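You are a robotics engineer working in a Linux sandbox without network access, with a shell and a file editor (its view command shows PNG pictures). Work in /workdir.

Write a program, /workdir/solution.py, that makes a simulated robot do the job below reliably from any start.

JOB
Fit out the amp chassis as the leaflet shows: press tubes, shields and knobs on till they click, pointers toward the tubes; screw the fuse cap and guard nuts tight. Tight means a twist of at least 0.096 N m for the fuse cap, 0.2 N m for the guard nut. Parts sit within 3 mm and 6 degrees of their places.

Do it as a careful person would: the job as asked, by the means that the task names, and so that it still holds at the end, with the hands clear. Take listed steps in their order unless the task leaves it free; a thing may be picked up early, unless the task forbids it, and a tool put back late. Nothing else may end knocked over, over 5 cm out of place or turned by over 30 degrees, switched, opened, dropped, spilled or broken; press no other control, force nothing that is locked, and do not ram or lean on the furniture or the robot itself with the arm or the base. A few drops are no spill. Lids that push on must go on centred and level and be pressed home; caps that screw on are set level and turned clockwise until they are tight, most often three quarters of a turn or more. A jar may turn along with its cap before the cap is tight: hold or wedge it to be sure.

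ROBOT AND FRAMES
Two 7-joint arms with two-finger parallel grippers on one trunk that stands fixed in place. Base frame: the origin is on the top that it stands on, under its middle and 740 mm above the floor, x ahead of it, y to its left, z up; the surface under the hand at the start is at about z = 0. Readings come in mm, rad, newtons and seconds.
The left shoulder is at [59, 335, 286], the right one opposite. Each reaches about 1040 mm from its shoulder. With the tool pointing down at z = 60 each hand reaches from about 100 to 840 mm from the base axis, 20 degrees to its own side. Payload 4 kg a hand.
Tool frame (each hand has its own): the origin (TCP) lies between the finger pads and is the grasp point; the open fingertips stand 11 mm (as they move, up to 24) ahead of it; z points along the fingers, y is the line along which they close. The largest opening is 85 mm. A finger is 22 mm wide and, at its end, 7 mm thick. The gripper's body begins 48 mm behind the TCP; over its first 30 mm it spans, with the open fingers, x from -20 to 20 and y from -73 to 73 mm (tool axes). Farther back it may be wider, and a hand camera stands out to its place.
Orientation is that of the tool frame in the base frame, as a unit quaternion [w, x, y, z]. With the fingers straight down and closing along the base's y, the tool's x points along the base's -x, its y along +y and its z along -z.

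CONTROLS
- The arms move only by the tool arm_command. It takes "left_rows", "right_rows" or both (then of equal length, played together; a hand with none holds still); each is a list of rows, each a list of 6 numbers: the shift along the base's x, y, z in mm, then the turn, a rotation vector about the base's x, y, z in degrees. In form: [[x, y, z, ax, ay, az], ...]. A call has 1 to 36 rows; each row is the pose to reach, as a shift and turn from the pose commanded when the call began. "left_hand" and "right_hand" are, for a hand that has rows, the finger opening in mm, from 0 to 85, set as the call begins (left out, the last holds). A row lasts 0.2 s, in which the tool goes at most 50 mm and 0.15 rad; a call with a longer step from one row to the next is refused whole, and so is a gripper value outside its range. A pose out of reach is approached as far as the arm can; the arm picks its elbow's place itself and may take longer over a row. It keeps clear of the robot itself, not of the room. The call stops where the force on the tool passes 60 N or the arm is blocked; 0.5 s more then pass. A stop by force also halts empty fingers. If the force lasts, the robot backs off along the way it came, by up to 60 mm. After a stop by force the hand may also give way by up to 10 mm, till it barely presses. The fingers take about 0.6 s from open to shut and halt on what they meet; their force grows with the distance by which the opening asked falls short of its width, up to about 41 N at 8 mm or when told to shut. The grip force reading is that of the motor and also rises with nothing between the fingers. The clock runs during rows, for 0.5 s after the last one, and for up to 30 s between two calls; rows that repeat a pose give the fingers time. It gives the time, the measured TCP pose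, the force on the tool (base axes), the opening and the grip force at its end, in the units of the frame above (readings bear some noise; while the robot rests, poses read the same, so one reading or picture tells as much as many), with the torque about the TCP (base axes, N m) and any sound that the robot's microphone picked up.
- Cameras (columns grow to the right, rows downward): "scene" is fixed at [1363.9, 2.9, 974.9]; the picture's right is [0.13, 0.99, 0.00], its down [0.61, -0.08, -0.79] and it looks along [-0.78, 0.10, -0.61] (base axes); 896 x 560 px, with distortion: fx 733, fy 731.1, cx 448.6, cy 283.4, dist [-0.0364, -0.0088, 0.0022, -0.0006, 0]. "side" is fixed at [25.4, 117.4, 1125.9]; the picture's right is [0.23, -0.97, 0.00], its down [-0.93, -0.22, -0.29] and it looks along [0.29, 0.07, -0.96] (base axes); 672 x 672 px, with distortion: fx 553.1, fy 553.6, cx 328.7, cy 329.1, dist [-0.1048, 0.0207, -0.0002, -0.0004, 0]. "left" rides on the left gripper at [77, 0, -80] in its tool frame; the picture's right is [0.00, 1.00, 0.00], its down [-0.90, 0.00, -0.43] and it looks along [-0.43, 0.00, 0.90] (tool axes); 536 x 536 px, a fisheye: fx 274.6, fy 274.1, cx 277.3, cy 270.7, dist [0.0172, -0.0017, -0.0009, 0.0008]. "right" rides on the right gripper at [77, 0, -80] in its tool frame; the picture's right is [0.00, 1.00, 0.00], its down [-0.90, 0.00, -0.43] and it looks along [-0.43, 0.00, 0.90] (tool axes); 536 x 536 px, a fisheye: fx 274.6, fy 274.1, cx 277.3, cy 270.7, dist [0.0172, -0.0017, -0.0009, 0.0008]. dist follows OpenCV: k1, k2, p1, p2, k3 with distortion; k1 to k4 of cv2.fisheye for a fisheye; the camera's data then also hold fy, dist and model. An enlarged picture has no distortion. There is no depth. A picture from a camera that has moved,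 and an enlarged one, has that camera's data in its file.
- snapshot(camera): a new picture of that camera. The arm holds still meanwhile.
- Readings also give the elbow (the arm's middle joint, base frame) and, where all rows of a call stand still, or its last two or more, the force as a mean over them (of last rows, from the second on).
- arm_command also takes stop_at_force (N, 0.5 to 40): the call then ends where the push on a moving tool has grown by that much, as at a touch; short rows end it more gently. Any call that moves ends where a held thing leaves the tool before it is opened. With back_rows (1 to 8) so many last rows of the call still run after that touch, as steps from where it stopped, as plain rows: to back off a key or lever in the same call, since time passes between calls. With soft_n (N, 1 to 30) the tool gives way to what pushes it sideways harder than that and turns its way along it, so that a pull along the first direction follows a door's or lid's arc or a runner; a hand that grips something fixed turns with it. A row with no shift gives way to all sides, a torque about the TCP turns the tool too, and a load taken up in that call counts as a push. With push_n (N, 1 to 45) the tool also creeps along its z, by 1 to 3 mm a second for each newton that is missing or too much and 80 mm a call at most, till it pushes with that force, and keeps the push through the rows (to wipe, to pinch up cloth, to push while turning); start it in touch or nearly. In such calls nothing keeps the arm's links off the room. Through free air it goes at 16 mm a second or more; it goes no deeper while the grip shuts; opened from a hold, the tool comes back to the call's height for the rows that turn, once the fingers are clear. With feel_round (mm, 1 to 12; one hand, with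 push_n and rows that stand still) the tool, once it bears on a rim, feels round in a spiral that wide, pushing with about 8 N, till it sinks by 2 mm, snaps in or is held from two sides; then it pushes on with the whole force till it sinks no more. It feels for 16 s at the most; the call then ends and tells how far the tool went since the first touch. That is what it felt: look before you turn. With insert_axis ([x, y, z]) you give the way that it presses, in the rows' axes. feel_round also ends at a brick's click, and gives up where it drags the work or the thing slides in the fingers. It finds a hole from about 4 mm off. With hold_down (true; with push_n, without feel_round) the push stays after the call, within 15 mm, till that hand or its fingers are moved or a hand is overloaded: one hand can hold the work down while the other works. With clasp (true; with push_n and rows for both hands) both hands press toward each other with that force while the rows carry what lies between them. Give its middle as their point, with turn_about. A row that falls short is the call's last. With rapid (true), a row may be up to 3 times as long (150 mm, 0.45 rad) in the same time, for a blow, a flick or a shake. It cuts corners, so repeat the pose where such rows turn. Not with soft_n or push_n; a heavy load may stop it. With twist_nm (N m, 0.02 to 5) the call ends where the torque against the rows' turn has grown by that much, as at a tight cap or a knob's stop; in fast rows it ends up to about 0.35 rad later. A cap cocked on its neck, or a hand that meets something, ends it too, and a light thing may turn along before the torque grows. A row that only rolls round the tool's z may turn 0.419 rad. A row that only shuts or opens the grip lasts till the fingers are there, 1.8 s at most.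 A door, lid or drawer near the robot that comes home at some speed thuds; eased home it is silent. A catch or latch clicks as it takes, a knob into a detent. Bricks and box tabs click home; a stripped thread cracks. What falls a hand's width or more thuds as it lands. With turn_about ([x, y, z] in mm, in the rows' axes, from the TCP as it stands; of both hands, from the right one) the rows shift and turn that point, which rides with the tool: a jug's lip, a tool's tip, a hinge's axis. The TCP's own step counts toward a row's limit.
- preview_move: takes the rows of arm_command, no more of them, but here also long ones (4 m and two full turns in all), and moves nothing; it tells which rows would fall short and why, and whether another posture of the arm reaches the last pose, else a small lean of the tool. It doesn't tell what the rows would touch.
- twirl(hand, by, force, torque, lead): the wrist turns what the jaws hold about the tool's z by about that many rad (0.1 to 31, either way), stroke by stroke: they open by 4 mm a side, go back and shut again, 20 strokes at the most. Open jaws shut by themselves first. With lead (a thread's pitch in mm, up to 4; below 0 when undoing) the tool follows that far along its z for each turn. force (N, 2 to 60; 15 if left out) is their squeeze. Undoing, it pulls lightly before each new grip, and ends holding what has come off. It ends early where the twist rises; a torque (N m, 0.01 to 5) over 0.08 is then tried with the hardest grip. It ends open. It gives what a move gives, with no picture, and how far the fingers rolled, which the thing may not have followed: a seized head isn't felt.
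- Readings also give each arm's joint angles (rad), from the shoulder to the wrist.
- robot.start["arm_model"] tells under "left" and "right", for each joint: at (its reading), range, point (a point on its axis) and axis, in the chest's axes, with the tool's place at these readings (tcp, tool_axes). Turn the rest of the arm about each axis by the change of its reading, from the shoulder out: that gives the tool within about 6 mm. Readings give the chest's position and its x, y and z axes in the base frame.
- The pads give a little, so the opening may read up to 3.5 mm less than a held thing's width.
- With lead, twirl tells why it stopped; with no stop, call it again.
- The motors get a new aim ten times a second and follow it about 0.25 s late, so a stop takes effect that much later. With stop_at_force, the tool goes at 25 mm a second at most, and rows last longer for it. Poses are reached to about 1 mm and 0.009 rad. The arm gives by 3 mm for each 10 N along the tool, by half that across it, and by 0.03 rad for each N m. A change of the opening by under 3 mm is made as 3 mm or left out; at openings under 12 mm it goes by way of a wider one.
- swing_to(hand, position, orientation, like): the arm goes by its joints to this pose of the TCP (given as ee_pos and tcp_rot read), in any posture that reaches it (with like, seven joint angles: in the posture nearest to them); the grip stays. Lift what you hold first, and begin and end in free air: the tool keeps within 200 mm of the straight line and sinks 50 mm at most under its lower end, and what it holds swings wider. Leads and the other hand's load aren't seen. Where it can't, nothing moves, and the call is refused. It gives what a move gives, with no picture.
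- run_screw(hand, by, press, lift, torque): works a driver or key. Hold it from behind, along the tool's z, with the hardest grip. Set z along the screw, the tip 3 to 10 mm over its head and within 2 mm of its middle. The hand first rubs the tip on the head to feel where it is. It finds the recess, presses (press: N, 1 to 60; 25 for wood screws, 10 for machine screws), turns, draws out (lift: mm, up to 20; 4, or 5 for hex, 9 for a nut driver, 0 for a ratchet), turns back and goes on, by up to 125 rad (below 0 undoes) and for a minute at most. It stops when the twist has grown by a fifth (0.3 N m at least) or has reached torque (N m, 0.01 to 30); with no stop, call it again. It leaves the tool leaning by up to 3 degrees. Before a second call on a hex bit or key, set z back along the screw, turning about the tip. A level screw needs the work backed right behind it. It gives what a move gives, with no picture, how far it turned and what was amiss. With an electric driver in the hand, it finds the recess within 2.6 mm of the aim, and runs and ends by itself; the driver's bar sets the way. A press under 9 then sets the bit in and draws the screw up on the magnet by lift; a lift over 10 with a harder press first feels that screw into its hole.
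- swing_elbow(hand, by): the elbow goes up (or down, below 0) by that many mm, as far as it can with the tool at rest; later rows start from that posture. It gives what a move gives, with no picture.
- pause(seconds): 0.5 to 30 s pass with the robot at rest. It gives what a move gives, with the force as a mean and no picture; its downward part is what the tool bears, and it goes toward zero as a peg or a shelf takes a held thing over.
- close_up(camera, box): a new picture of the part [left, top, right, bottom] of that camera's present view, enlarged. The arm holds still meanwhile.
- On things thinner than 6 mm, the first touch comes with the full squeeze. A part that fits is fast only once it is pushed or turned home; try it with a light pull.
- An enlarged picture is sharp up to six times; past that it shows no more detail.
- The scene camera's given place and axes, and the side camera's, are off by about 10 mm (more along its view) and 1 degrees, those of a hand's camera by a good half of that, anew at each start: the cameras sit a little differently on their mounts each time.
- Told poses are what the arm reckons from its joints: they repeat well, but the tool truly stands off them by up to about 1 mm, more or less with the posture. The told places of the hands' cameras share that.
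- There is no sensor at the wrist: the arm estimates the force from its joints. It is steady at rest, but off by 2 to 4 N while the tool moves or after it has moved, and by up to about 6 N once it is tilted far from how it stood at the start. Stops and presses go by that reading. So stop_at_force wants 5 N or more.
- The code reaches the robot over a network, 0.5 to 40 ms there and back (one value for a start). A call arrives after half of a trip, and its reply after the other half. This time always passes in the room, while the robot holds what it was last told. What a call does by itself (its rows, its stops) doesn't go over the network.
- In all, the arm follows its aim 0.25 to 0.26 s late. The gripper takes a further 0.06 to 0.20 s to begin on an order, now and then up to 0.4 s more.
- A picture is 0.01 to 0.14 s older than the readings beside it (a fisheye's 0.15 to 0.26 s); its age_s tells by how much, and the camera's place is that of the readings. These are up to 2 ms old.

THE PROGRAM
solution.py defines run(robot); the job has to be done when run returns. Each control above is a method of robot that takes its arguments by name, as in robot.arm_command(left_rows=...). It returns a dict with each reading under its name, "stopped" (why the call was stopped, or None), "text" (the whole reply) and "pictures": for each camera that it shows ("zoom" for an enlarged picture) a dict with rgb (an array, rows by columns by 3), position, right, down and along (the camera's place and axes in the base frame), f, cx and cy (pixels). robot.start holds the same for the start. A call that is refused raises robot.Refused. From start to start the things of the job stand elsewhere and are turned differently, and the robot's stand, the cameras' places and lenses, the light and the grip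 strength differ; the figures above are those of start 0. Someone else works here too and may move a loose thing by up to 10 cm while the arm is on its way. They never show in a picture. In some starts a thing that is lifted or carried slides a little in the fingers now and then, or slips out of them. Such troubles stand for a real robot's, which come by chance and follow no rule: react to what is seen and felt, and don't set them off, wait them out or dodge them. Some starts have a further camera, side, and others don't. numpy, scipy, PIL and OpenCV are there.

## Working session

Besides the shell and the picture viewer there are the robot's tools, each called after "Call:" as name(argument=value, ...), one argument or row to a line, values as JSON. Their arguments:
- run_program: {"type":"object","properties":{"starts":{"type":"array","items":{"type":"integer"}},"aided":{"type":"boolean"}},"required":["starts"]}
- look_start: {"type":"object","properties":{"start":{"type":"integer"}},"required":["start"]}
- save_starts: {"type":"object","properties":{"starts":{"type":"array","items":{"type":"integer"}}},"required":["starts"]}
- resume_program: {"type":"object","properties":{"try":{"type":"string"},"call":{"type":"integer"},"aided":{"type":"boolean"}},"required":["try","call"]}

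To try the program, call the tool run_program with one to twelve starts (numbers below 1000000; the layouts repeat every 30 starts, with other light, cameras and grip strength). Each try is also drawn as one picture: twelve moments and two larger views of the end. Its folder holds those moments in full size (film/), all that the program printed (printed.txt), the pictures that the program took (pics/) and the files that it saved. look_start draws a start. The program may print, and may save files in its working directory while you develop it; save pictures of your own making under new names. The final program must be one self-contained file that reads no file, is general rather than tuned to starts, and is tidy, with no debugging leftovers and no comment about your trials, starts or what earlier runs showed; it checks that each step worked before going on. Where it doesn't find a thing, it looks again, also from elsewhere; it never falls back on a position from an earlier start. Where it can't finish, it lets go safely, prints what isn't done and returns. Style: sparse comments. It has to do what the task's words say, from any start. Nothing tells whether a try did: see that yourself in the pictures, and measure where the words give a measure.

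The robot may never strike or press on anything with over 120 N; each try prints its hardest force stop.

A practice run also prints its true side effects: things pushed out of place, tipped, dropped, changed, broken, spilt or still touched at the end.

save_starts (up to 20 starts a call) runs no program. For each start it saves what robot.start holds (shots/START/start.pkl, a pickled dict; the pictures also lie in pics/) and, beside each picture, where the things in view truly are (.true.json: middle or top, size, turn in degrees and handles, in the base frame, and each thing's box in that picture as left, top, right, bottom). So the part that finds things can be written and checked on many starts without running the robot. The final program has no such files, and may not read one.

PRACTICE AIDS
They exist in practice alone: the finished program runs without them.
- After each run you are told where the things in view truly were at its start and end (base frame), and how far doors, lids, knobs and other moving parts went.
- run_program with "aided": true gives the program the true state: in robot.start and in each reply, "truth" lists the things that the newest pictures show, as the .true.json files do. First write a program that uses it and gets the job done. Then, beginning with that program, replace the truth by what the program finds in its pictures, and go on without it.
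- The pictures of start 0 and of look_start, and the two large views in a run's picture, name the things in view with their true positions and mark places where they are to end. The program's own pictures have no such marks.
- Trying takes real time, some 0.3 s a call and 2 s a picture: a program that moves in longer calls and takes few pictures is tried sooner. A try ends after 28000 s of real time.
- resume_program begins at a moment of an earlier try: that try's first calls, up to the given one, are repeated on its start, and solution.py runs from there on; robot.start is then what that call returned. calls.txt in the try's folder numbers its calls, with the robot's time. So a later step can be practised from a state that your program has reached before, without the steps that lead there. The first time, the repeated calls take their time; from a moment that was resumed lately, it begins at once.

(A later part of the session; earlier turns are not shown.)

```bash
cd /workdir; cat dev/p5_sight.py; cat dev/p1_core.py | head -60; cat dev/p2_cam.py; cat dev/build.py
```

```text
# ---------------------------------------------------------------- sight

# A small U-Net that marks, for each layer, the pixels inside that layer's outlines.
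# Each step has a kind (fold down, residual, up, plain, output), a kernel size and a number of channels.
NETWORK = [("d", 3, 24), ("r", 3, 24), ("d", 1, 40), ("r", 3, 40), ("d", 1, 64), ("r", 3, 64), ("d", 1, 80),
           ("r", 3, 80), ("r", 3, 80), ("r", 3, 80), ("u", 1, 64), ("r", 3, 64), ("r", 3, 64), ("u", 1, 40),
           ("r", 3, 40), ("r", 3, 40), ("p", 1, 72), ("o", 1, len(LAYERS))]


def quarter_turn(n):
    """How n channels trade places when the picture turns by a quarter."""
    k = np.arange(n)
    return np.where((k < 8) | (n < 20), k, k // 4 * 4 + (k + 1) % 4)


@functools.cache
def weights():
    """Kernels and biases; weights that a quarter turn maps onto each other are stored once."""
    data, out, before = io.BytesIO(lzma.decompress(base64.b85decode("".join(WEIGHTS.split())))), [], 3
    for kind, size, n in NETWORK:
        order = quarter_turn(before)
        if kind == "d":
            order = np.rot90(np.arange(4 * before).reshape(2, 2, before))[..., order].ravel()
        index = first = np.arange(size * size * len(order) * n).reshape(size, size, -1, n)
        for _ in range(3):
            index = np.rot90(index)[:, :, order][..., quarter_turn(n)]
            first = np.minimum(first, index)
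        slot = np.unique(first.ravel(), return_inverse=True)[1].reshape(size * size, -1, n)
        scale, *bias = np.frombuffer(data.read(4 * n + 4), "<f4")
        out.append((np.frombuffer(data.read(slot.max() + 1), np.int8)[slot] * scale, np.array(bias)))
        before = n
    return out


def segment(rgb):
    x, skips = np.sqrt(rgb.astype(np.float32) / 255) * 4 - 2, []
    for (kind, size, n), (kernel, bias) in zip(NETWORK, weights()):
        if kind == "d":
            skips.append(x)
            x = np.dstack([x[i::2, j::2] for i in (0, 1) for j in (0, 1)])
        side = len(x)
        wide = side + size - 1
        flat = np.pad(x, ((size // 2, size // 2 + 1), (size // 2, size // 2), (0, 0))).reshape(-1, x.shape[2])
        y = bias + sum(flat[k // size * wide + k % size:][:side * wide] @ w for k, w in enumerate(kernel))
        y = y.reshape(side, wide, n)[:, :side]
        if kind == "u":
            x = cv2.resize(y, None, fx=2, fy=2) + skips.pop()
        else:
            x = y if kind == "o" else np.maximum(y + x if kind == "r" else y, 0)
    return dict(zip(LAYERS, np.ascontiguousarray(x.transpose(2, 0, 1))))


class View:
    """The network's layers for one enlarged picture, with the poses of the tool and its camera."""

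    def __init__(self, rgb, f, centre, tool, mount, depth, width, grain=0.85):
        side = 16 * round(len(rgb) * np.clip(depth / f / grain, 0.2, 1.6) / 16)
        self.finer = functools.cache(lambda: type(self)(rgb, f, centre, tool, mount, depth, width, 0.47)) if depth / f < 0.7 else None
        self.layers = segment(cv2.resize(rgb, (side, side), interpolation=cv2.INTER_AREA if side < len(rgb) else cv2.INTER_LINEAR))
        self.size = side // 4
        self.f, self.c = f * self.size / len(rgb), centre * self.size / len(rgb) - 0.5
        self.tool, self.pose = tool, tool @ mount
        balls = hand_balls(round(min(width, 85)))
        balls = balls[(balls[:, 2] > -100) & (np.abs(balls[:, 0]) < 30)]
        P = apply(tool, balls[:, :3])
        uv, r = self.project(P), (balls[:, 3] + 6) * self.f / self.depth(P)
        rise = r[:, None] ** 2 - (np.arange(self.size) - uv[:, :1]) ** 2
        self.hand_top = np.where(rise > 0, uv[:, 1:] - np.sqrt(np.abs(rise)), self.size).min(0)

    def suited(self, kind):
        return self.finer() if kind in SMALL and self.finer else self

    @property
    def eye(self):
        return self.pose[:3, 3]

    def depth(self, P):
        return (P - self.eye) @ self.pose[:3, 2]

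    def project(self, P):
        X = (P - self.eye) @ self.pose[:3, :3]
        return X[..., :2] / np.maximum(X[..., 2:], 0.1) * self.f + self.c

    def rays(self, uv):
        return np.insert((uv - self.c) / self.f, 2, 1, -1) @ self.pose[:3, :3].T

    def shows(self, uv, past_hand=False):
        inside = (np.abs(uv - self.size / 2 + 0.5) < self.size / 2 - 2).all(-1)
        return inside & (past_hand | (uv[..., 1] < self.hand_top[np.clip(uv[..., 0], 0, self.size - 1).astype(int)]))

    def chance(self, layer, uv):
        flat = uv.reshape(-1, 2).astype(np.float32)
        grid = np.resize(flat, (len(flat) // 256 + 1, 256, 2))
        logit = cv2.remap(self.layers[layer], grid, None, cv2.INTER_LINEAR, borderMode=cv2.BORDER_REPLICATE)
        return expit(logit.ravel()[:len(flat)].reshape(uv.shape[:-1]))

    def edges(self, thing, reach, past_hand=False):
        """Rows along each outline: a point, its outward way, how far out the edge lies, its weight and the most it could weigh."""
        rows = [np.zeros((0, 9))]
        for layer, points in PIECES[thing.kind]:
            P = apply(thing.pose, points)
            P = P[self.depth(P) > 30]
            uv = self.project(P)
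            if len(P) < 3 or not self.shows(uv, True).any():
                continue
            a = cv2.convexHull(uv.astype(np.float32), returnPoints=False)[:, 0]
            b = np.roll(a, -1)
            length = norm(uv[b] - uv[a])
            end = np.cumsum(length)
            s = np.arange(0.5, end[-1], max(1.5, end[-1] / 90))
            k = np.searchsorted(end, s)
            X = P[b[k]] + (P[a[k]] - P[b[k]]) * ((end[k] - s) / length[k])[:, None]
            at, normal, mm = self.project(X), unit(uv[b] - uv[a])[k, ::-1] * (1, -1), self.depth(X) / self.f
            steps = np.linspace(-1, 1, 17) * np.maximum(reach / mm, 2)[:, None]
            chance = self.chance(layer, at[:, None] + normal[:, None] * steps[..., None])
            drop = np.maximum(-np.diff(chance), 0)
            peak = drop ** 3 + 1e-15
            offset = np.sum(peak * (steps[:, 1:] + steps[:, :-1]) / 2, 1) / peak.sum(1)
            clear = np.minimum(2.2 * drop.max(1) / (steps[:, 1] - steps[:, 0]), drop.sum(1))
            outward = np.column_stack([normal, -np.sum(normal * (at - self.c), 1) / self.f]) @ self.pose[:3, :3].T
            trust = np.full(len(X), LAYER_TRUST.get(layer, 1))
            rows.append(np.column_stack([X, outward, offset * mm, trust * clear ** 2, trust])[self.shows(at, past_hand)])
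        return rows


SWELL, FAINT, SURE = 3, 0.15, 0.3
LAYER_TRUST = {"foot": 0.5, "top": 0.7, "deck": 0.15}
SMALL = ("guard nut", "fuse cap", "fuse", "knob")
FREE, FLAT = vec(30, 30, 30, 1, 1, 1), vec(30, 30, 0.01, 1e-5, 1e-5, 1)


def nudged(T, step, about):
    R = turn(step[3:])
    return frame(about + step[:3] + R @ (T[:3, 3] - about), R @ T[:3, :3])


def fit(thing, views, spread=FREE, axes=np.eye(3), reaches=(9, 7, 5, 4, 3, 3), past_hand=False, arm=None):
    """Move the thing onto its outlines, by about the spread at most (mm and rad, in the axes); with an arm, also find its camera's mount."""
    prior = 1 / np.r_[spread, vec(10, 10, 10, 0.02, 0.02, 0.02) if arm else np.full(6, 1e-7)] ** 2
    total = np.zeros(12)
    for reach in reaches:
        middle, blocks = thing.middle, []
        for view in views:
            for rows in view.edges(thing, reach, past_hand):
                X, m, R, weight = rows[:, :3], rows[:, 3:6], view.tool[:3, :3], rows[:, 7:8]
                J = np.hstack([m @ axes, np.cross(X - middle, m) @ axes, -m @ R, -np.cross(X - view.eye, m) @ R, rows[:, 6:7]])
                # An outline may come out a little too wide or too narrow all round.
                blocks.append(np.hstack([J - (weight * J).sum(0) / (weight.sum() + SWELL), weight]))
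        J, offset, weight = np.split(np.vstack(blocks), (12, 13), 1)
        step = np.zeros((12, 1))
        for scale in (reach, reach / 3, reach / 6):
            W = J * weight / (1 + ((offset - J @ step) / scale) ** 2)
            step = np.linalg.solve(W.T @ J + np.diag(prior), W.T @ offset - (prior * total)[:, None])
        step = step[:, 0]
        total += step
        thing.pose = nudged(thing.pose, np.r_[axes @ step[:3], axes @ step[3:6]], middle)
        if arm:
            arm.mount = nudged(arm.mount, step[6:], arm.mount[:3, 3])
            for view in views:
                view.pose = view.tool @ arm.mount
    thing.sureness = np.mean(sorted(match(thing, view, past_hand) for view in views)[-np.clip(len(views) // 2, 2, 4):])
    return thing


def match(thing, view, past_hand=False):
    """The share of the thing's outline that the view bears out."""
    offset, weight, most = np.vstack(view.edges(thing, 3, past_hand))[:, 6:].T
    return np.sum(weight * np.exp(-(offset / 2) ** 2)) / (most.sum() + 2)


def evidence(views, layer, P):
    """How far the views agree that the points lie within the layer, from -1 to 1."""
    total, seen = 0, 0.3
    for view in views:
        uv = view.project(P)
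        shown = view.shows(uv)
        total, seen = total + shown * (2 * view.chance(layer, uv) - 1), seen + shown
    return total / seen


def find_flat(kind, views, floor=0, others=()):
    """Where a thing that stands flat fits best, seen from above, and not on one of the others."""
    grid = np.dstack([*np.meshgrid(np.arange(0, 760, 6), np.arange(-900, 900, 6)), np.zeros((300, 127))])
    rest, layers = LEAFLET if kind == "leaflet" else frame((0, 0, floor)), collections.defaultdict(list)
    for layer, points in PIECES[kind]:
        layers[layer].append(apply(rest, points[points[:, 0] < 90] if kind == "leaflet" else points))
    taken, best = sum(other.distance(grid + 4 * UP) < 0 for other in others), (0, None)
    maps = {layer: evidence(views, layer, grid + UP * pieces[0][:, 2].mean()) for layer, pieces in layers.items()}
    maps = {layer: np.float32(np.where(taken, -0.5, seen + 0.5 * (seen != 0))) for layer, seen in maps.items()}
    for yaw in range(-90, 270 if kind in ("chassis", "tube tray") else 90, 5):
        score = 0
        for layer, pieces in layers.items():
            stamp = np.zeros((101, 101), np.float32)
            for P in pieces:
                cv2.fillConvexPoly(stamp, cv2.convexHull(np.int32((P @ turn(UP, -yaw))[:, :2] / 6 + 50.5)), 1)
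            stamp = (2 * stamp - cv2.dilate(stamp, np.ones((5, 5)))) / np.sqrt(stamp.sum())
            score = score + cv2.filter2D(maps[layer], -1, stamp, borderType=cv2.BORDER_CONSTANT)
        if score.max() > best[0]:
            best = score.max(), flat_frame(*grid.reshape(-1, 3)[score.argmax(), :2], yaw) @ rest
    return Thing(kind, best[1]) if best[0] > 0.5 else None


def contrast(kind, p, R, views, depth):
    """For a batch of middles and turns of a part, how much more its layers hold that far inside its outlines than outside."""
    ways, middle, total = ring(1, 24)[:, :2], Thing(kind, np.eye(4)).middle, 0
    for (layer, points), view in itertools.product(PIECES[kind], views):
        uv = view.project((points[::1 + len(points) // 48] - middle) @ R.swapaxes(1, 2) + p[:, None])
        rim = np.take_along_axis(uv, (uv @ ways[::2].T).argmax(1)[..., None], 1).repeat(2, 1)
        rim, step = (rim + np.roll(rim, -1, 1)) / 2, ways * max(depth * view.f / view.depth(p[0]), 0.8)
        drop = view.chance(layer, rim - step) - view.chance(layer, rim + step)
        total = total + LAYER_TRUST.get(layer, 1) * (drop * view.shows(rim)).mean(1)
    return total


def search(kind, centre, views):
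    """The part, with its middle near the centre, that the views bear out best."""
    rng, middle = np.random.default_rng(0), Thing(kind, np.eye(4)).middle
    resting = [spin(2, np.radians(np.arange(0, 360, 20))) @ spin(1, np.radians(lean)) for lean, _ in RESTS[kind]]
    R = np.vstack([*resting, Rotation.random(200, rng).as_matrix()])
    R = R[np.argsort(-contrast(kind, np.tile(centre, (len(R), 1)), R, views, 4))]
    seeds = []
    for r in R:
        seeds += [r] * all(angle(r.T, other.T)[2 * (kind != "knob"):].max() > 35 for other in seeds[:12])
    p, R = np.tile(centre, (len(seeds[:12]), 1)), np.array(seeds[:12])
    for size, kept in ((1, 8), (0.7, 6), (0.5, 4), (0.35, 3), (0.25, 3)):
        noise = rng.normal(size=(len(p), 24, 6)) * size * (np.arange(24) > 0)[:, None]
        p, R = (p[:, None] + noise[..., :3] * (1.5, 1.5, 3)).reshape(-1, 3), turn(0.2 * noise[..., 3:].reshape(-1, 3)) @ R.repeat(24, 0)
        score = contrast(kind, p, R, views, 1.5 + 2 * size).reshape(-1, 24)
        best = (score.argmax(1) + 24 * np.arange(len(score)))[np.argsort(-score.max(1))[:kept]]
        p, R = p[best], R[best]
    parts = [fit(Thing(kind, frame(at - r @ middle, r)), views, reaches=(6, 4, 3, 3, 3)) for at, r in zip(p, R)]
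    part = max(parts, key=lambda part: part.sureness + 0.02 * part.axis[2])
    if kind == "fuse" and part.axis[2] < 0:
        part.pose = part.pose @ frame(2 * middle, DOWN)
    return part


# How a part rests: its lean, and the height of its middle over what it rests on.
RESTS = {"power tube": [(0, 49), (93.4, 16.2)], "rectifier": [(0, 53.8), (89.5, 17.2)], "preamp tube": [(0, 39), (90, 10.4)],
         "shield": [(0, 31.2), (90, 15.9)], "guard nut": [(0, 6.6), (90, 12.3)], "fuse cap": [(0, 11.6), (90, 12.1)],
         "fuse": [(0, 16), (90, 3.1)], "knob": [(0, 10.6)]}
STANDING = ("shield", "guard nut", "fuse cap", "knob", "guard")


def at_rest(part, views, ground):
    """The part put down exactly on the table, the felt or the deck, if it can be there and the views agree."""
    lean, options = angle(part.axis, UP), []
    for (rest, height), floor in itertools.product(RESTS[part.kind], (0, 8, DECK)):
        if abs(lean - rest) < 22 and abs(floor + height - part.middle[2]) < 7:
            step = np.r_[0, 0, floor + height - part.middle[2], unit(np.cross(UP, part.axis)) * np.radians(rest - lean)]
            exact = fit(Thing(part.kind, nudged(part.pose, step, part.middle)), views, FLAT, reaches=(4, 3, 3))
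            free = clearance(apply(exact.pose, exact.skin())[None], 0, ground)[0] > -3
            borne = clearance(exact.middle + ring(3, 6, -height)[:, None], 0, ground).max() < 1.5
            stable = free and borne if rest or part.kind in STANDING else floor == 8
            options += [exact] * bool(stable and exact.sureness > (0.93 if abs(lean - rest) > 8 else 0.85) * part.sureness)
    return max(options, key=lambda option: option.sureness, default=part)


def find_parts(kind, views, ground):
    """The parts of a kind that two or more of the views show."""
    if kind == "guard":
        guard = find_flat(kind, views, 8)
        guard = guard and fit(guard, views, vec(30, 30, 9, 0.02, 0.02, 1), reaches=(18, 12, 8, 5, 4, 3))
        return [guard] if guard and guard.sureness > FAINT else []
    layer, heights, views = PIECES[kind][0][0], np.arange(2, 170, 1.5)[:, None], [view.suited(kind) for view in views]
    P = [np.zeros((0, 3))]
    for view in views:
        heat = expit(view.layers["core"]) * expit(view.layers[layer])
        uv = np.argwhere((heat > 0.08) & (heat == cv2.dilate(heat, np.ones((5, 5)))))[:, ::-1]
        P += [view.eye + ray * (heights - view.eye[2]) / min(ray[2], -0.3) for ray in view.rays(uv[view.shows(uv)])]
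    P = np.vstack(P)
    if not len(P):
        return []
    uv = np.array([view.project(P) for view in views])
    shown = np.array([view.shows(at) for view, at in zip(views, uv)])
    votes = np.array([np.sqrt(view.chance("core", at) * view.chance(layer, at)) for view, at in zip(views, uv)]) * shown
    found = []
    while (support := (votes.sum(0) - votes.max(0)) * (votes.sum(0) > 0.3 * shown.sum(0))).max() > 0.3:
        best = support.argmax()
        near = [views[k] for rank, k in enumerate(np.argsort(-votes[:, best])[:6]) if rank < 2 or votes[k, best] > 0.15]
        part = at_rest(search(kind, P[best], near), near, ground)
        votes *= norm(uv - uv[:, best:best + 1]) > 3.5
        if part.sureness > FAINT:
            found.append(part)
    return sorted(found, key=lambda part: -part.sureness)
import base64
import collections
import contextlib
import functools
import io
import itertools
import lzma
import re

import cv2
import numpy as np
from scipy.spatial.transform import Rotation
from scipy.special import expit

cv2.setNumThreads(1)
UP = np.array([0.0, 0.0, 1.0])
DOWN = np.diag([-1.0, 1.0, -1.0])
HANDS = ("left", "right")


class Trouble(Exception):
    """A step did not work."""


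# ---------------------------------------------------------------- frames

def vec(*a):
    return np.array(a, float)


def unit(v):
    return v / (np.linalg.norm(v, axis=-1, keepdims=True) + 1e-12)


def norm(v):
    return np.linalg.norm(v, axis=-1)


def turn(axis, degrees=None):
    v = np.asarray(axis, float) if degrees is None else unit(np.asarray(axis, float)) * np.radians(degrees)
    return Rotation.from_rotvec(v).as_matrix()


def rotvec(R):
    return Rotation.from_matrix(R).as_rotvec()


def frame(p=(0, 0, 0), R=None):
    T = np.eye(4)
    T[:3, 3] = p
    if R is not None:
        T[:3, :3] = R
    return T


def flat_frame(x, y, yaw, z=0.0):
    return frame((x, y, z), turn(UP, yaw))


def inv(T):


# ---------------------------------------------------------------- cameras

MOUNT = frame((77, 0, -80), np.column_stack([(0, 1, 0), unit(vec(-0.9026, 0, -0.4305)), unit(vec(-0.4305, 0, 0.9026))]))
AIM = -0.14
# build.py net q [dev|final] [extra patch files]
import sys,pickle,lzma,base64,io,textwrap; sys.path.insert(0,'/workdir/dev')
from nn import *
def quant(w,q):
    step=np.float32(w.std()/q*(.25 if w.size<3000 else 1)); step=max(step,np.float32(abs(w).max()/127)); return np.clip(np.round(w/step),-127,127),step
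net,q,mode=sys.argv[1],float(sys.argv[2]),sys.argv[3]; P=pickle.load(open(net,'rb')); b=io.BytesIO()
for i in range(0,len(P),2):
    k,step=quant(P[i],q); b.write(np.r_[step,P[i+1]].astype('<f4').tobytes()); b.write(np.round(base(i,k)).astype('i1').tobytes())
blob=base64.b85encode(lzma.compress(b.getvalue(),filters=[dict(id=lzma.FILTER_LZMA2,preset=9,lc=0,lp=0,pb=0)])).decode()
src='"""Fit out the amp chassis: tubes, guard and nuts, shields, fuse and cap, knobs."""\n\n'+''.join(open(f'/workdir/dev/{p}.py').read() for p in('p1_core','p2_cam','p3_world','p5_sight','p4_arm','p6_plan','p7_job'))
src+='\n\n# The network\'s weights, packed.\nWEIGHTS = """\n'+'\n'.join(blob[i:i+128] for i in range(0,len(blob),128))+'\n"""\n'
if mode!='final':
    for f in ['patch.py']+sys.argv[4:]: src+='\n'+open('/workdir/dev/'+f).read()
open('/workdir/solution.py','w').write(src); print(len(blob),len(src))
```

```bash
cd /workdir; cat dev/ev2.py dev/lg.sh dev/st.py dev/rp.py dev/tumble.py; tail -30 runs/023_start306/log.txt | cut -c1-260
```

```text
# compact event list: ev2.py RUN kind
import sys,re,glob
for f in sorted(glob.glob(f'/workdir/runs/{sys.argv[1]}*/log.txt')):
    out=[]; on=False; last=None
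    for l in open(f):
        l=re.sub(r' +',' ',l.strip()).replace('[ ','[').replace(' ]',']'); n=l.split()[0] if l else ''
        if '== install' in l: on=re.search(r'install (.*) \(',l)[1]==sys.argv[2]
        if not on: continue
        if '== closer' in l:
            m=re.search(r'-> (.*)',l)[1]; m=re.sub(r'\.\d(?=[ \]])','',m); s=f'@{m}'
            s=s if s[:14]!=(last or '')[:14] else '@'; last=f'@{m}'
        elif '== pick' in l: s=f'{n}:pick '+' '.join(l.split()[4:7]).replace('left','L').replace('right','R').replace('slant','s')+' '+l.split()[8]
        elif '== push' in l: s='nopush' if 'None' in l else f'{n}:PUSH'
        elif 'relocated' in l: s='put' if 'True' in l else 'norel'
        elif '!!' in l: s=f'!{n} '+l.split('!!')[1].strip().replace('the ','').replace(sys.argv[2],'')[:38]
        elif 'X step' in l: s='=> '+l.split()[-1]+' t'+l.split()[1]+'\n  '
        elif 'Error' in l: s=l
        else: continue
        out.append(s)
    t='; '.join(out).replace('norel; nopush; norel','none').replace('@; none; @; nopush; ','~')
    print('##',f.split('/')[-2][4:],t[:int(sys.argv[3]) if len(sys.argv)>3 else 1500])
#!/bin/bash
# lg.sh run [from to]: events only, or calls in a range
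f=$(ls -d /workdir/runs/$1*/ | head -1)log.txt
if [ -z "$2" ]; then grep -E "==|!!|Error|REFUSED" $f | cut -c1-${W:-130}; else awk -v a=$2 -v b=$3 '$1>=a && $1<=b' $f | grep -v "  pic" | sed -E 's/stopped in row ([0-9]+) \((left|right) hand\): (.{28})[^|]*/STOP\1 \3 /; s/ +/ /g; s/through //; s/arm_c //' | cut -c1-${W:-200}; fi
# planner on a logged state: c,R=state('022_start27',shot)
exec(open('/workdir/dev/rp.py').read()); exec(open('/workdir/dev/fake.py').read())
def state(run,i):
    R=Run(run); c=Cell(Fake(int(R.dir.split('start')[1])%30)); c.fixed=dict(R.things); z=R.shots[i]; c.done=list(z['done']); c.loose=[]
    for k,T,s in z['loose']: t=Thing(k,T); t.sureness=s; c.loose.append(t)
    return c,R
# offline replay of dev runs: R=Run('015_start1'); R.view(i)
import os,sys,glob,pickle; os.environ['OPENBLAS_NUM_THREADS']='1'; sys.path.insert(0,'/workdir/dev')
for _p in ('p1_core','p2_cam','p3_world','p5_sight','p4_arm','p6_plan','p7_job'): exec(compile(open(f'/workdir/dev/{_p}.py').read(),_p,'exec'))
np.set_printoptions(precision=1,suppress=True,linewidth=170)
def use(net):
    global weights
    P=pickle.load(open('/workdir/'+net,'rb')); q=float(os.environ.get('Q',0))
    for i in range(0,len(P),2)if q else (): w=P[i]; st=max(w.std()/q*(.25 if w.size<3000 else 1),abs(w).max()/127); P[i]=np.round(w/st)*st
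    W=[(P[2*i].reshape(k*k,-1,n).astype('f4'),P[2*i+1].astype('f4')) for i,(_,k,n) in enumerate(NETWORK)]
    weights=lambda:W
use(os.environ.get('NET','net3.pkl'))
class Run:
    def __init__(s,name):
        s.dir=sorted(glob.glob(f'/workdir/runs/{name}'))[0]; s.__dict__.update(pickle.load(open(s.dir+'/shots.pkl','rb')))
        s.things={k:Thing(k,T) for k,T in s.fixed.items() if k!='unseen'}
    def rgb(s,i): return cv2.imread(f'{s.dir}/im/{i}.jpg')[...,::-1]
    def view(s,i):
        z=s.shots[i]; tool=shifted(z['tool'],s.shift[z['hand']]); m=s.mount[z['hand']]
        return View(s.rgb(i),z['f'],z['c']+.5,tool,m,apply(inv(tool@m),z['target'])[2],z['w'])
    def tagged(s,*tags): return [i for i,z in enumerate(s.shots) if z['tag'] in tags]
    def draw(s,i,things=(),col=(0,255,0),im=None,k=1):
        z=s.shots[i]; C=shifted(z['tool'],s.shift[z['hand']])@s.mount[z['hand']]
        if im is None: im=cv2.resize(s.rgb(i)[...,::-1],None,fx=k,fy=k,interpolation=cv2.INTER_CUBIC if k>=1 else cv2.INTER_AREA); cv2.putText(im,f"{i} {z['tag']}",(3,14),0,.5,(0,255,255),1)
        for t in things:
            for _,P in PIECES.get(t.kind,[]):
                X=apply(inv(C)@t.pose,P); X=X[X[:,2]>20]
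                if len(X)>2: cv2.polylines(im,[cv2.convexHull(np.int32(((X[:,:2]/X[:,2:]*z['f']+z['c']+.5)*k-.5).clip(-9e3,9e3)*16))],True,col,1,cv2.LINE_AA,4)
        return im
def grid(ims,n=4,path='/workdir/view/a.png'):
    ims=list(ims); ims+=[ims[0]*0]*(-len(ims)%n); cv2.imwrite(path,np.vstack([np.hstack(ims[i:i+n]) for i in range(0,len(ims),n)]))
# dry run of tumbled small parts: tumble.py kind layouts...
import sys; kind=sys.argv[1]; lay=list(map(int,sys.argv[2:])); sys.argv=sys.argv[:1]
exec(open('/workdir/dev/dry.py').read())
UPS={'knob':[(-.553,.833,0),(.54,.84,0),(-.2,.795,-.574),(.988,0,.156),(0,0,-1)],'guard nut':[(1,0,0),(0,0,-1)],'fuse cap':[(1,0,0),(0,0,-1)],'fuse':[(1,0,0)],'shield':[(0,0,-1)],'preamp tube':[(1,0,0)]}[kind]
steps=[(k,p) for k,s in SEATS.items() for p in s.places]; step=[s for s in steps if s[0]==kind][-1]
for n in lay:
  for up in UPS:
    L=SC[RUNS[n]]; r=Fake(n); c=Cell(r); c.survey(); rng=np.random.default_rng(n+int(up[0]*100)+1000); c.done=steps[:steps.index(step)]; c.loose=[p for p in c.loose if list(SEATS).index(p.kind)>list(SEATS).index(kind)]; ev.clear(); t0=time.process_time()
    for _ in range(200):
        deck=rng.random()<.4; p=apply(c.chassis.pose,np.r_[rng.uniform(-100,100),rng.uniform(-200,200),DECK] if deck else np.r_[rng.uniform(-200,200),rng.uniform(-450,250),8*rng.integers(2)])
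        t=fit(Thing(kind,frame(p,turn(UP,rng.uniform(0,360))@axis_frame(UP,unit(vec(*up)))[:3,:3].T))); t.pose=lifted(t.pose,p[2]-apply(t.pose,t.skin())[:,2].min()); P=apply(t.pose,t.skin())
        if clearance(P[None],0,c.things)[0]>-.5 and clearance(P[None]-UP,0,c.things)[0]<0 and t.middle[0]>130: break
    c.loose.append(t); where=apply(inv(c.chassis.pose),t.middle)
    try: carry_out(c,step)
    except KeyError: pass
    except Exception: ev.append(traceback.format_exc()[-700:])
    _print(n,up,where,step in c.done,f"robot {r.now['t']:.0f} cpu {time.process_time()-t0:.0f}",'; '.join(k+(f' x{m}' if (m:=len(list(g)))>1 else '') for k,g in itertools.groupby(ev))[:330],flush=True)
468 1072    arm_c r carry_out recover [ 370.4 -156.   669.9] d [ -0.7  -1.5 -26. ] F [ 1.  -1.4  0. ] Mz-0.27 w24.5 | [ 373.7 -144.6  651.4] t161.0 err[-2.3  6.4  2.4] dt107.0 
468 1072 !! there is no place to put the guard nut down
469 1072    arm_c r carry_out recover [ 370.8 -156.4  672.8] d [  0.4  -0.4 -27.1] F [ 0.5 -1.3 -1.3] Mz-0.21 w24.5 | [ 374.2 -144.8  654.4] t160.3 err[-1.8  6.2  2.4] dt105.3 
469 1072 !! there is no place to put the guard nut down
470 1074    arm_c r carry_out recover [ 370.1 -157.3  676.4] d [ -0.7  -0.9 -26.4] F [ 0.9 -0.4 -1.5] Mz-0.24 w24.5 | [ 373.5 -145.5  658.1] t160.0 err[-2.5  6.5  3.1] dt105.0 
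470 1074 !! there is no place to put the guard nut down
471 1075    arm_c r carry_out recover [ 370.4 -158.2  678.8] d [  0.3  -0.9 -27.6] F [ 0.2 -1.5 -0.8] Mz-0.19 w24.5 | [ 374.1 -146.3  660.7] t159.2 err[-1.9  5.7  2.7] dt103.2 
471 1075 !! there is no place to put the guard nut down
472 1076    arm_c r carry_out recover [ 369.8 -158.   682.2] d [ -0.6   0.2 -26.6] F [ 0.2 -0.9 -0.8] Mz-0.22 w24.5 | [ 373.7 -146.2  664.1] t158.8 err[-2.3  6.8  3.1] dt102.8 
472 1076 !! there is no place to put the guard nut down
472 1076 X step ('knob', (-78, 50)) False
473 1076    arm_c r run recover [ 370.2 -158.3  685.6] d [  0.4  -0.3 -26.6] F [ 0.3 -0.5 -1.3] Mz-0.19 w24.5 | [ 374.  -146.3  667.6] t158.6 err[-2.   5.7  2.6] dt102.6 
473 1076 !! there is no place to put the guard nut down
473 1076 !! Not done: power tube, power tube, rectifier, guard nut, preamp tube, preamp tube, preamp tube, shield, shield, shield, fuse, fuse cap, knob, knob, knob
473 1076 END amp chassis [325.0, -80.0, 66.0] 0 -90.0
473 1076 END tube guard [384.0, -19.0, 112.0] 0 90.0
473 1076 END fuse [395.0, -355.0, 24.0] 0 -90.0
473 1076 END rectifier tube [460.0, 191.0, 17.0] 89 -16.0
473 1076 END power tube [461.0, 251.0, 20.0] 102 -48.0
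473 1076 END power tube [478.0, 310.0, 16.0] 93 90.0
473 1076 END guard nut [376.0, -152.0, 665.0] 56 -144.0
473 1076 END guard nut [383.0, 104.0, 63.0] 0 -166.0
473 1076 END preamp tube [333.0, 378.0, 10.0] 89 86.0
473 1076 END preamp tube [323.0, 143.0, 10.0] 91 -83.0
473 1076 END preamp tube [494.0, 370.0, 10.0] 91 -76.0
473 1076 END tube shield [227.0, 348.0, 24.0] 90 -96.0
473 1076 END tube shield [75.0, 205.0, 16.0] 90 -159.0
473 1076 END tube shield [190.0, 206.0, 16.0] 90 62.0
473 1076 END fuse cap [398.0, -391.0, 20.0] 0 -3.0
473 1076 END pointer knob [180.0, -356.0, 11.0] 0 96.0
```

```bash
cd /workdir; python3 dev/ev2.py 023 "guard nut" 1400
```

```text
## start300 @[470 -281 14] t0 err[-0 -0 -0] dt0 s0.75; 123:pick R s0 w25 tilt0; !131 fingers missed ; @[492 -212. 14] t0 err[-1 -1. -0] dt0 s0.74; 154:pick R s0 w25 tilt0; !163 DROPPED  at [423.3 8.2 122.8]; @[422 -215 14] t0 err[-0 -0 -0] dt0 s0.76; 193:pick L s15 w25 tilt15; => True t800
  ; @None; @[484 16 8] t25 err[-0 -0 -0] dt-0 s0.60; 321:pick L s15 w25 tilt10; !332 DROPPED  at [420.2 -16.3 98.9]; @[421 -22 60] t0 err[-0 -0 -0] dt0 s0.68; 379:pick R s0 w25 tilt0; => True t1344
  
## start301 @[495 -362 14] t0 err[-0 0 -0] dt0 s0.76; 110:pick R s0 w25 tilt0; !117  slipped out of fingers; @[495 -363 14] t0 err[-0 0 -0] dt0 s0.73; 147:pick R s0 w25 tilt0; !158 DROPPED  at [508.1 -319.6 64.3]; @[513 -314 6] t0 err[-0 0 -1] dt-14 s0.68; 199:pick R s15 w25 tilt15; => True t828
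  ; @[514 -408 11] t54 err[-0 0 -0] dt1 s0.72; 322:pick R s38 w25 tilt16; put; @[548 -420 6] t0 err[-0 -0 -0] dt0 s0.75; 341:pick R s0 w25 tilt0; !351 DROPPED  at [461.8 -265.7 60.3]; @[502 -277 7] t176 s0.61; norel; 378:PUSH; @[503 -292 7.] t175 err[0 0 0.] dt-5 s0.59; norel; 401:PUSH; @[503 -291 7.] t173 err[0 1 0.] dt-6 s0.61; 425:pick L s150 w25 tilt25; put; @[469 -379 16.] t159 err[-0 0 1.] dt-20 s0.50; 462:pick R s165 w25 tilt5; put; @[465 -387. 11] t9 err[0 1. -3] dt-170 s0.50; 499:pick R s0 w25 tilt9; !511  does not go into its seat; @[469 -379 15] t176 err[-0 0 0] dt-3 s0.50; 540:pick R s165 w25 tilt11; put; @[470 -378 16] t174 err[-0 1 1] dt-5 s0.47; 573:pick R s165 w25 tilt10; !580  slipped out of fingers; @[470 -377 16.] t175 err[-0 0 1.] dt-4 s0.49; 613:PUSH; !619  had to be moved; @[434 -357 16.] t176 err[-0 0 1.] dt-3 s0.51; 640:pick R s165 w25 tilt12; put; @[470 -379 15] t175 err[-0 0 0] dt-4 s0.47; 675:pick R s165 w25 tilt11; put; @[470 -380 15] t175 err[-0 0 0] dt-4 s0.47; 712:pick R s150 w25 tilt25; put; @[570 -419 7] t175 err[0 -0 0] dt-4 s0.60; 746:pick R s150 w25 tilt25; put; 
## start302 @[354 -266 14] t0 err[0 1 -0] dt0 s0.71; 122:pick R s0 w25 tilt0; !132 DROPPED  at [371.4 -182.4 52.9]; @[455 -239. 14] t0 err[0 2. -0] dt0 s0.77; 162:pick R s0 w25 tilt0; => True t680
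  ; @[370 -165 9] t38 err[-0 1 -0] dt-1 s0.61; 270:pick R s60 w25 tilt22; put; @[411 -248 14] t0 err[-0 1 -0] dt0 s0.76; 289:pick R s0 w25 tilt0; !299 DROPPED  at [399.3 -204.5 69.5]; @[407. -196 14] t0 err[-1. 2 -0] dt0 s0.75; 335:pick R s0 w25 tilt0; => True t1138
  
## start303 @[463 -261 6] t0 err[0 0 -0] dt0 s0.72; 115:pick R s0 w25 tilt0; !127 DROPPED  at [483.6 -221. 51.7]; @[481 -162 6] t175 err[0 0 -0] dt-4 s0.59; 161:pick R s165 w25 tilt10; put; @[519 -270. 6] t0 err[0 0. -1] dt-14 s0.70; 192:pick R s0 w25 tilt0; => True t776
  ; @[469 -334 15] t159 err[0 0 0] dt-20 s0.48; norel; 299:PUSH; @[463 -348 15.] t173 err[0 0 -0.] dt-6 s0.48; 323:pick R s165 w25 tilt9; put; @[470 -355 14] t172 err[-0 -0 -0] dt-7 s0.50; 340:pick R s165 w25 tilt8; put; @[471 -356 14] t176 err[0 -0 -0] dt-3 s0.43; 358:pick R s165 w25 tilt12; put; @[471 -355 13] t178 err[0 0 -1] dt-1 s0.49; 376:pick R s165 w25 tilt14; put; @[470 -356 15] t164 err[0 0 0] dt-15 s0.50; norel; 394:PUSH; @[454 -383 14] t173 err[0 -0 -0] dt-6 s0.49; 412:pick R s165 w25 tilt9; put; @[471. -375. 15] t172 err[1. -0. 0] dt-7 s0.49; 430:pick R s165 w25 tilt8; put; @[470 -376 14] t160 err[0 -0 -0] dt-20 s0.43; 448:pick R s165 w25 tilt5; put; @[468 -376 14] t170 err[0 -0 -0] dt-9 s0.54; norel; 465:PUSH; @[492 -410 14] t171 err[-0 0 -0] dt-8 s0.45; 484:pick R s165 w25 tilt6; put; @[570 -377 6] t178 s0.62; 508:pick R s165 w25 tilt13; put; @[570 -375 5] t172 err[0 0 -1] dt-7 s0.57; 526:pick R s165 w25 tilt7; put; @[570 -375 6] t175 s0.57; 543:pick R s165 w25 tilt10; put; => False t1432
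  
## start304 @[459 -515 14] t0 err[-0 -3 -0] dt0 s0.77; 113:pick R s0 w25 tilt0; !123 DROPPED  at [447. -399.6 53.9]; @[525 -454 6] t0 err[0 -3 -0] dt0 s0.72; 157:pick R s0 w25 tilt0; => True t631
  ; @[453 -386 6] t0 err[-0 -3 -0] dt0 s0.71; 269:pick R s0 w25 tilt0; !278 fingers missed ; @; 296:pick R s0 w25 tilt0; !302 fingers missed ; @[453 -385 6] t0 err[-0 -2 -0] dt0 s0.75; 327:pick R s0 w25 tilt0; !333 fingers missed ; @[453 -386. 6] t0 err[-0 -3. -0] dt0 s0.72; 361:PUSH; !367  had to be moved; @[453 -371 6] t0 err[-0 -2 -0] dt0 s0.76; 390:pick R s15 w25 tilt15; !402 DROPPED  at [412.2 -217.6 109.]; @[495 -153 6] t174 err[-0 -1 -0] dt-6 s0.61; norel; 435:PUSH; @[496 -167 6] t176 s0.63; 477:pick R s165 w25 tilt12; put; @[470 -521 15] t179 err[-0 -2 0] dt-0 s0.56; 511:pick R s165 w25 tilt15; put; @; 547:pick R s165 w25 tilt10; put; @[470 -521 15.] t176 err[0 -3 -0.] dt-3 s0.45; 587:pick R s165 w25 tilt12; put; @[470 -521 15] t173 err[-0 -3 0] dt-6 s0.45; 620:pick R s165 w25 tilt8; put; @[470 -521 14] t177 err[-0 -3 -0] dt-2 s0.47; 653:pick R s150 w25 tilt27; put; @[469 -522. 14] t175 err[-0 -4. -0] dt-4 s0.50; 686:pick R s165 w25 tilt11; put; => False t1661
  
## start305 @[500 -322 14] t0 err[-1 -0 -0] dt0 s0.79; 118:pick R s0 w25 tilt0; !128 DROPPED  at [443.2 -208.4 53.5]; @[448 -337 14] t0 err[-1 0 -0] dt0 s0.75; 161:pick R s0 w25 tilt0; => True t684
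  ; @[447 -211 6] t0 err[-1 -0 -0] dt0 s0.74; 268:pick R s15 w25 tilt15; !279 DROPPED  at [425.6 -112.9 123.]; @[465 1 12] t98 err[0 -0 -0] dt8 s0.41; 311:pick L s90 w25 tilt15; put; @[288 -283 14] t0 err[-1 -0 -0] dt0 s0.75; 352:pick L s0 w25 tilt0; => True t1218
  
## start306 @[505 -425 14] t0 err[0 0 -0] dt0 s0.74; 110:pick R s0 w25 tilt0; !120 DROPPED  at [481.2 -266.8 57.9]; @[491 -329 14] t0 err[0 0 -0] dt0 s0.70; 151:pick R s0 w25 tilt0; !159 fingers missed ; @[484 -266 6] t0 err[0 1 -0] dt0 s0.72; 186:pick R s15 w25 tilt15; => True t796
  ; @[452 -376 14] t0 err[0 0 -0] dt0 s0.75; 313:pick R s0 w25 tilt0; !324 DROPPED  at [424.7 -251.6 109.]; @[426 -251 60] t0 err[0 0 -0] dt0 s0.68; norel; 352:PUSH; @[425 -266 60] t0 err[0 0 -0] dt0 s0.61; 375:pick R s15 w25 tilt15; !391  does not go into its seat; !392 there is no place to put  down; !393 there is no place to put  down; !394 there is no place to put  down; !395 there is no place to put  down; !396 there is no place to put  down; !397 there is no place to put  down; !398 there is no place to put  down; !399 there is no place to put  down; !400 there is no place to put  down; !401 there is no place to put  down; !402 there is no place to put  down; => False t1001
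  ; !403 there is no place to put  down; !404 there is no place to put  down; !405 there is no place to put  down; !406 there is no place to put  down; !407 there is no place to put  down; !408 there is no place to put  down; !409 there is no place to put  down; !410 there is no place to put  down; !411 there is no place to put  down; !412 there is no place to put  down; !413 there is no place to put  down; !414 there is no place to pu
## start307 @[453 -288 14] t0 err[-0 -0 -0] dt0 s0.77; 122:pick R s0 w25 tilt0; !132 DROPPED  at [425.6 29.3 89.]; @[421 27 60] t0 err[-0 -0 -0] dt0 s0.72; 165:pick L s30 w25 tilt30; => True t694
  ; @[519 -293 6] t0 err[-0 -1 -1] dt-14 s0.66; 276:pick R s0 w25 tilt0; !286 DROPPED  at [459.7 -112.7 67.7]; @[458 -70 12] t90 err[0 -0 -0] dt-0 s0.45; 314:pick R s110 w25 tilt20; put; @[569 -273 12] t90 err[0 -0 -0] dt-0 s0.49; 348:pick R s90 w25 tilt0; put; @[568 -275 6] t0 err[-0 -0 -0] dt0 s0.75; 383:pick R s0 w25 tilt0; => True t1264
  
## start48 @[408 -261 14] t0 err[-1 0 -0] dt0 s0.79; 129:pick R s0 w25 tilt0; !139 DROPPED  at [362.9 -194.9 45.9]; @[350 -163 9] t162 err[-0 0 -1] dt4 s0.59; 171:pick R s150 w25 tilt12; put; @[407 -229 20] t90 err[-1 0 -0] dt-0 s0.36; 208:pick L s75 w25 tilt15; put; @[411 -225 14] t0 err[-1 0 -0] dt0 s0.78; 249:pick R s0 w25 tilt0; => True t970
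  ; @[376 -199. 14] t0 err[-1 -0. -0] dt0 s0.77; 369:pick R s0 w25 tilt0; !379 DROPPED  at [342.2 -175.8 44.7]; @[320 -159 6] t0 err[-1 0 -0] dt0 s0.72; none; @[301 -181 18] t0 s0.52; 427:pick L s0 w11.2 tilt0; put; @[320 -159 6] t0 err[-1 0 -0] dt0 s0.74; 470:pick L s15 w25 tilt15; => True t1548
  
## start57 @[467 -367 14] t0 err[-0 -0 -0] dt0 s0.77; 119:pick R s15 w25 tilt15; !129 DROPPED  at [423.9 -348.6 53.4]; @[421 -344 14] t0 err[0 -0 -0] dt0 s0.74; 154:pick R s15 w25 tilt15; => True t724
  ; @[394 -441 14] t0 err[-0 -0 -0] dt0 s0.74; 286:pick R s0 w25 tilt0; !296 DROPPED  at [359. -232.5 93.4]; @[354 -224 60] t0 err[-0 -0 -0] dt0 s0.73; 321:pick R s15 w25 tilt15; => True t1106
  
```

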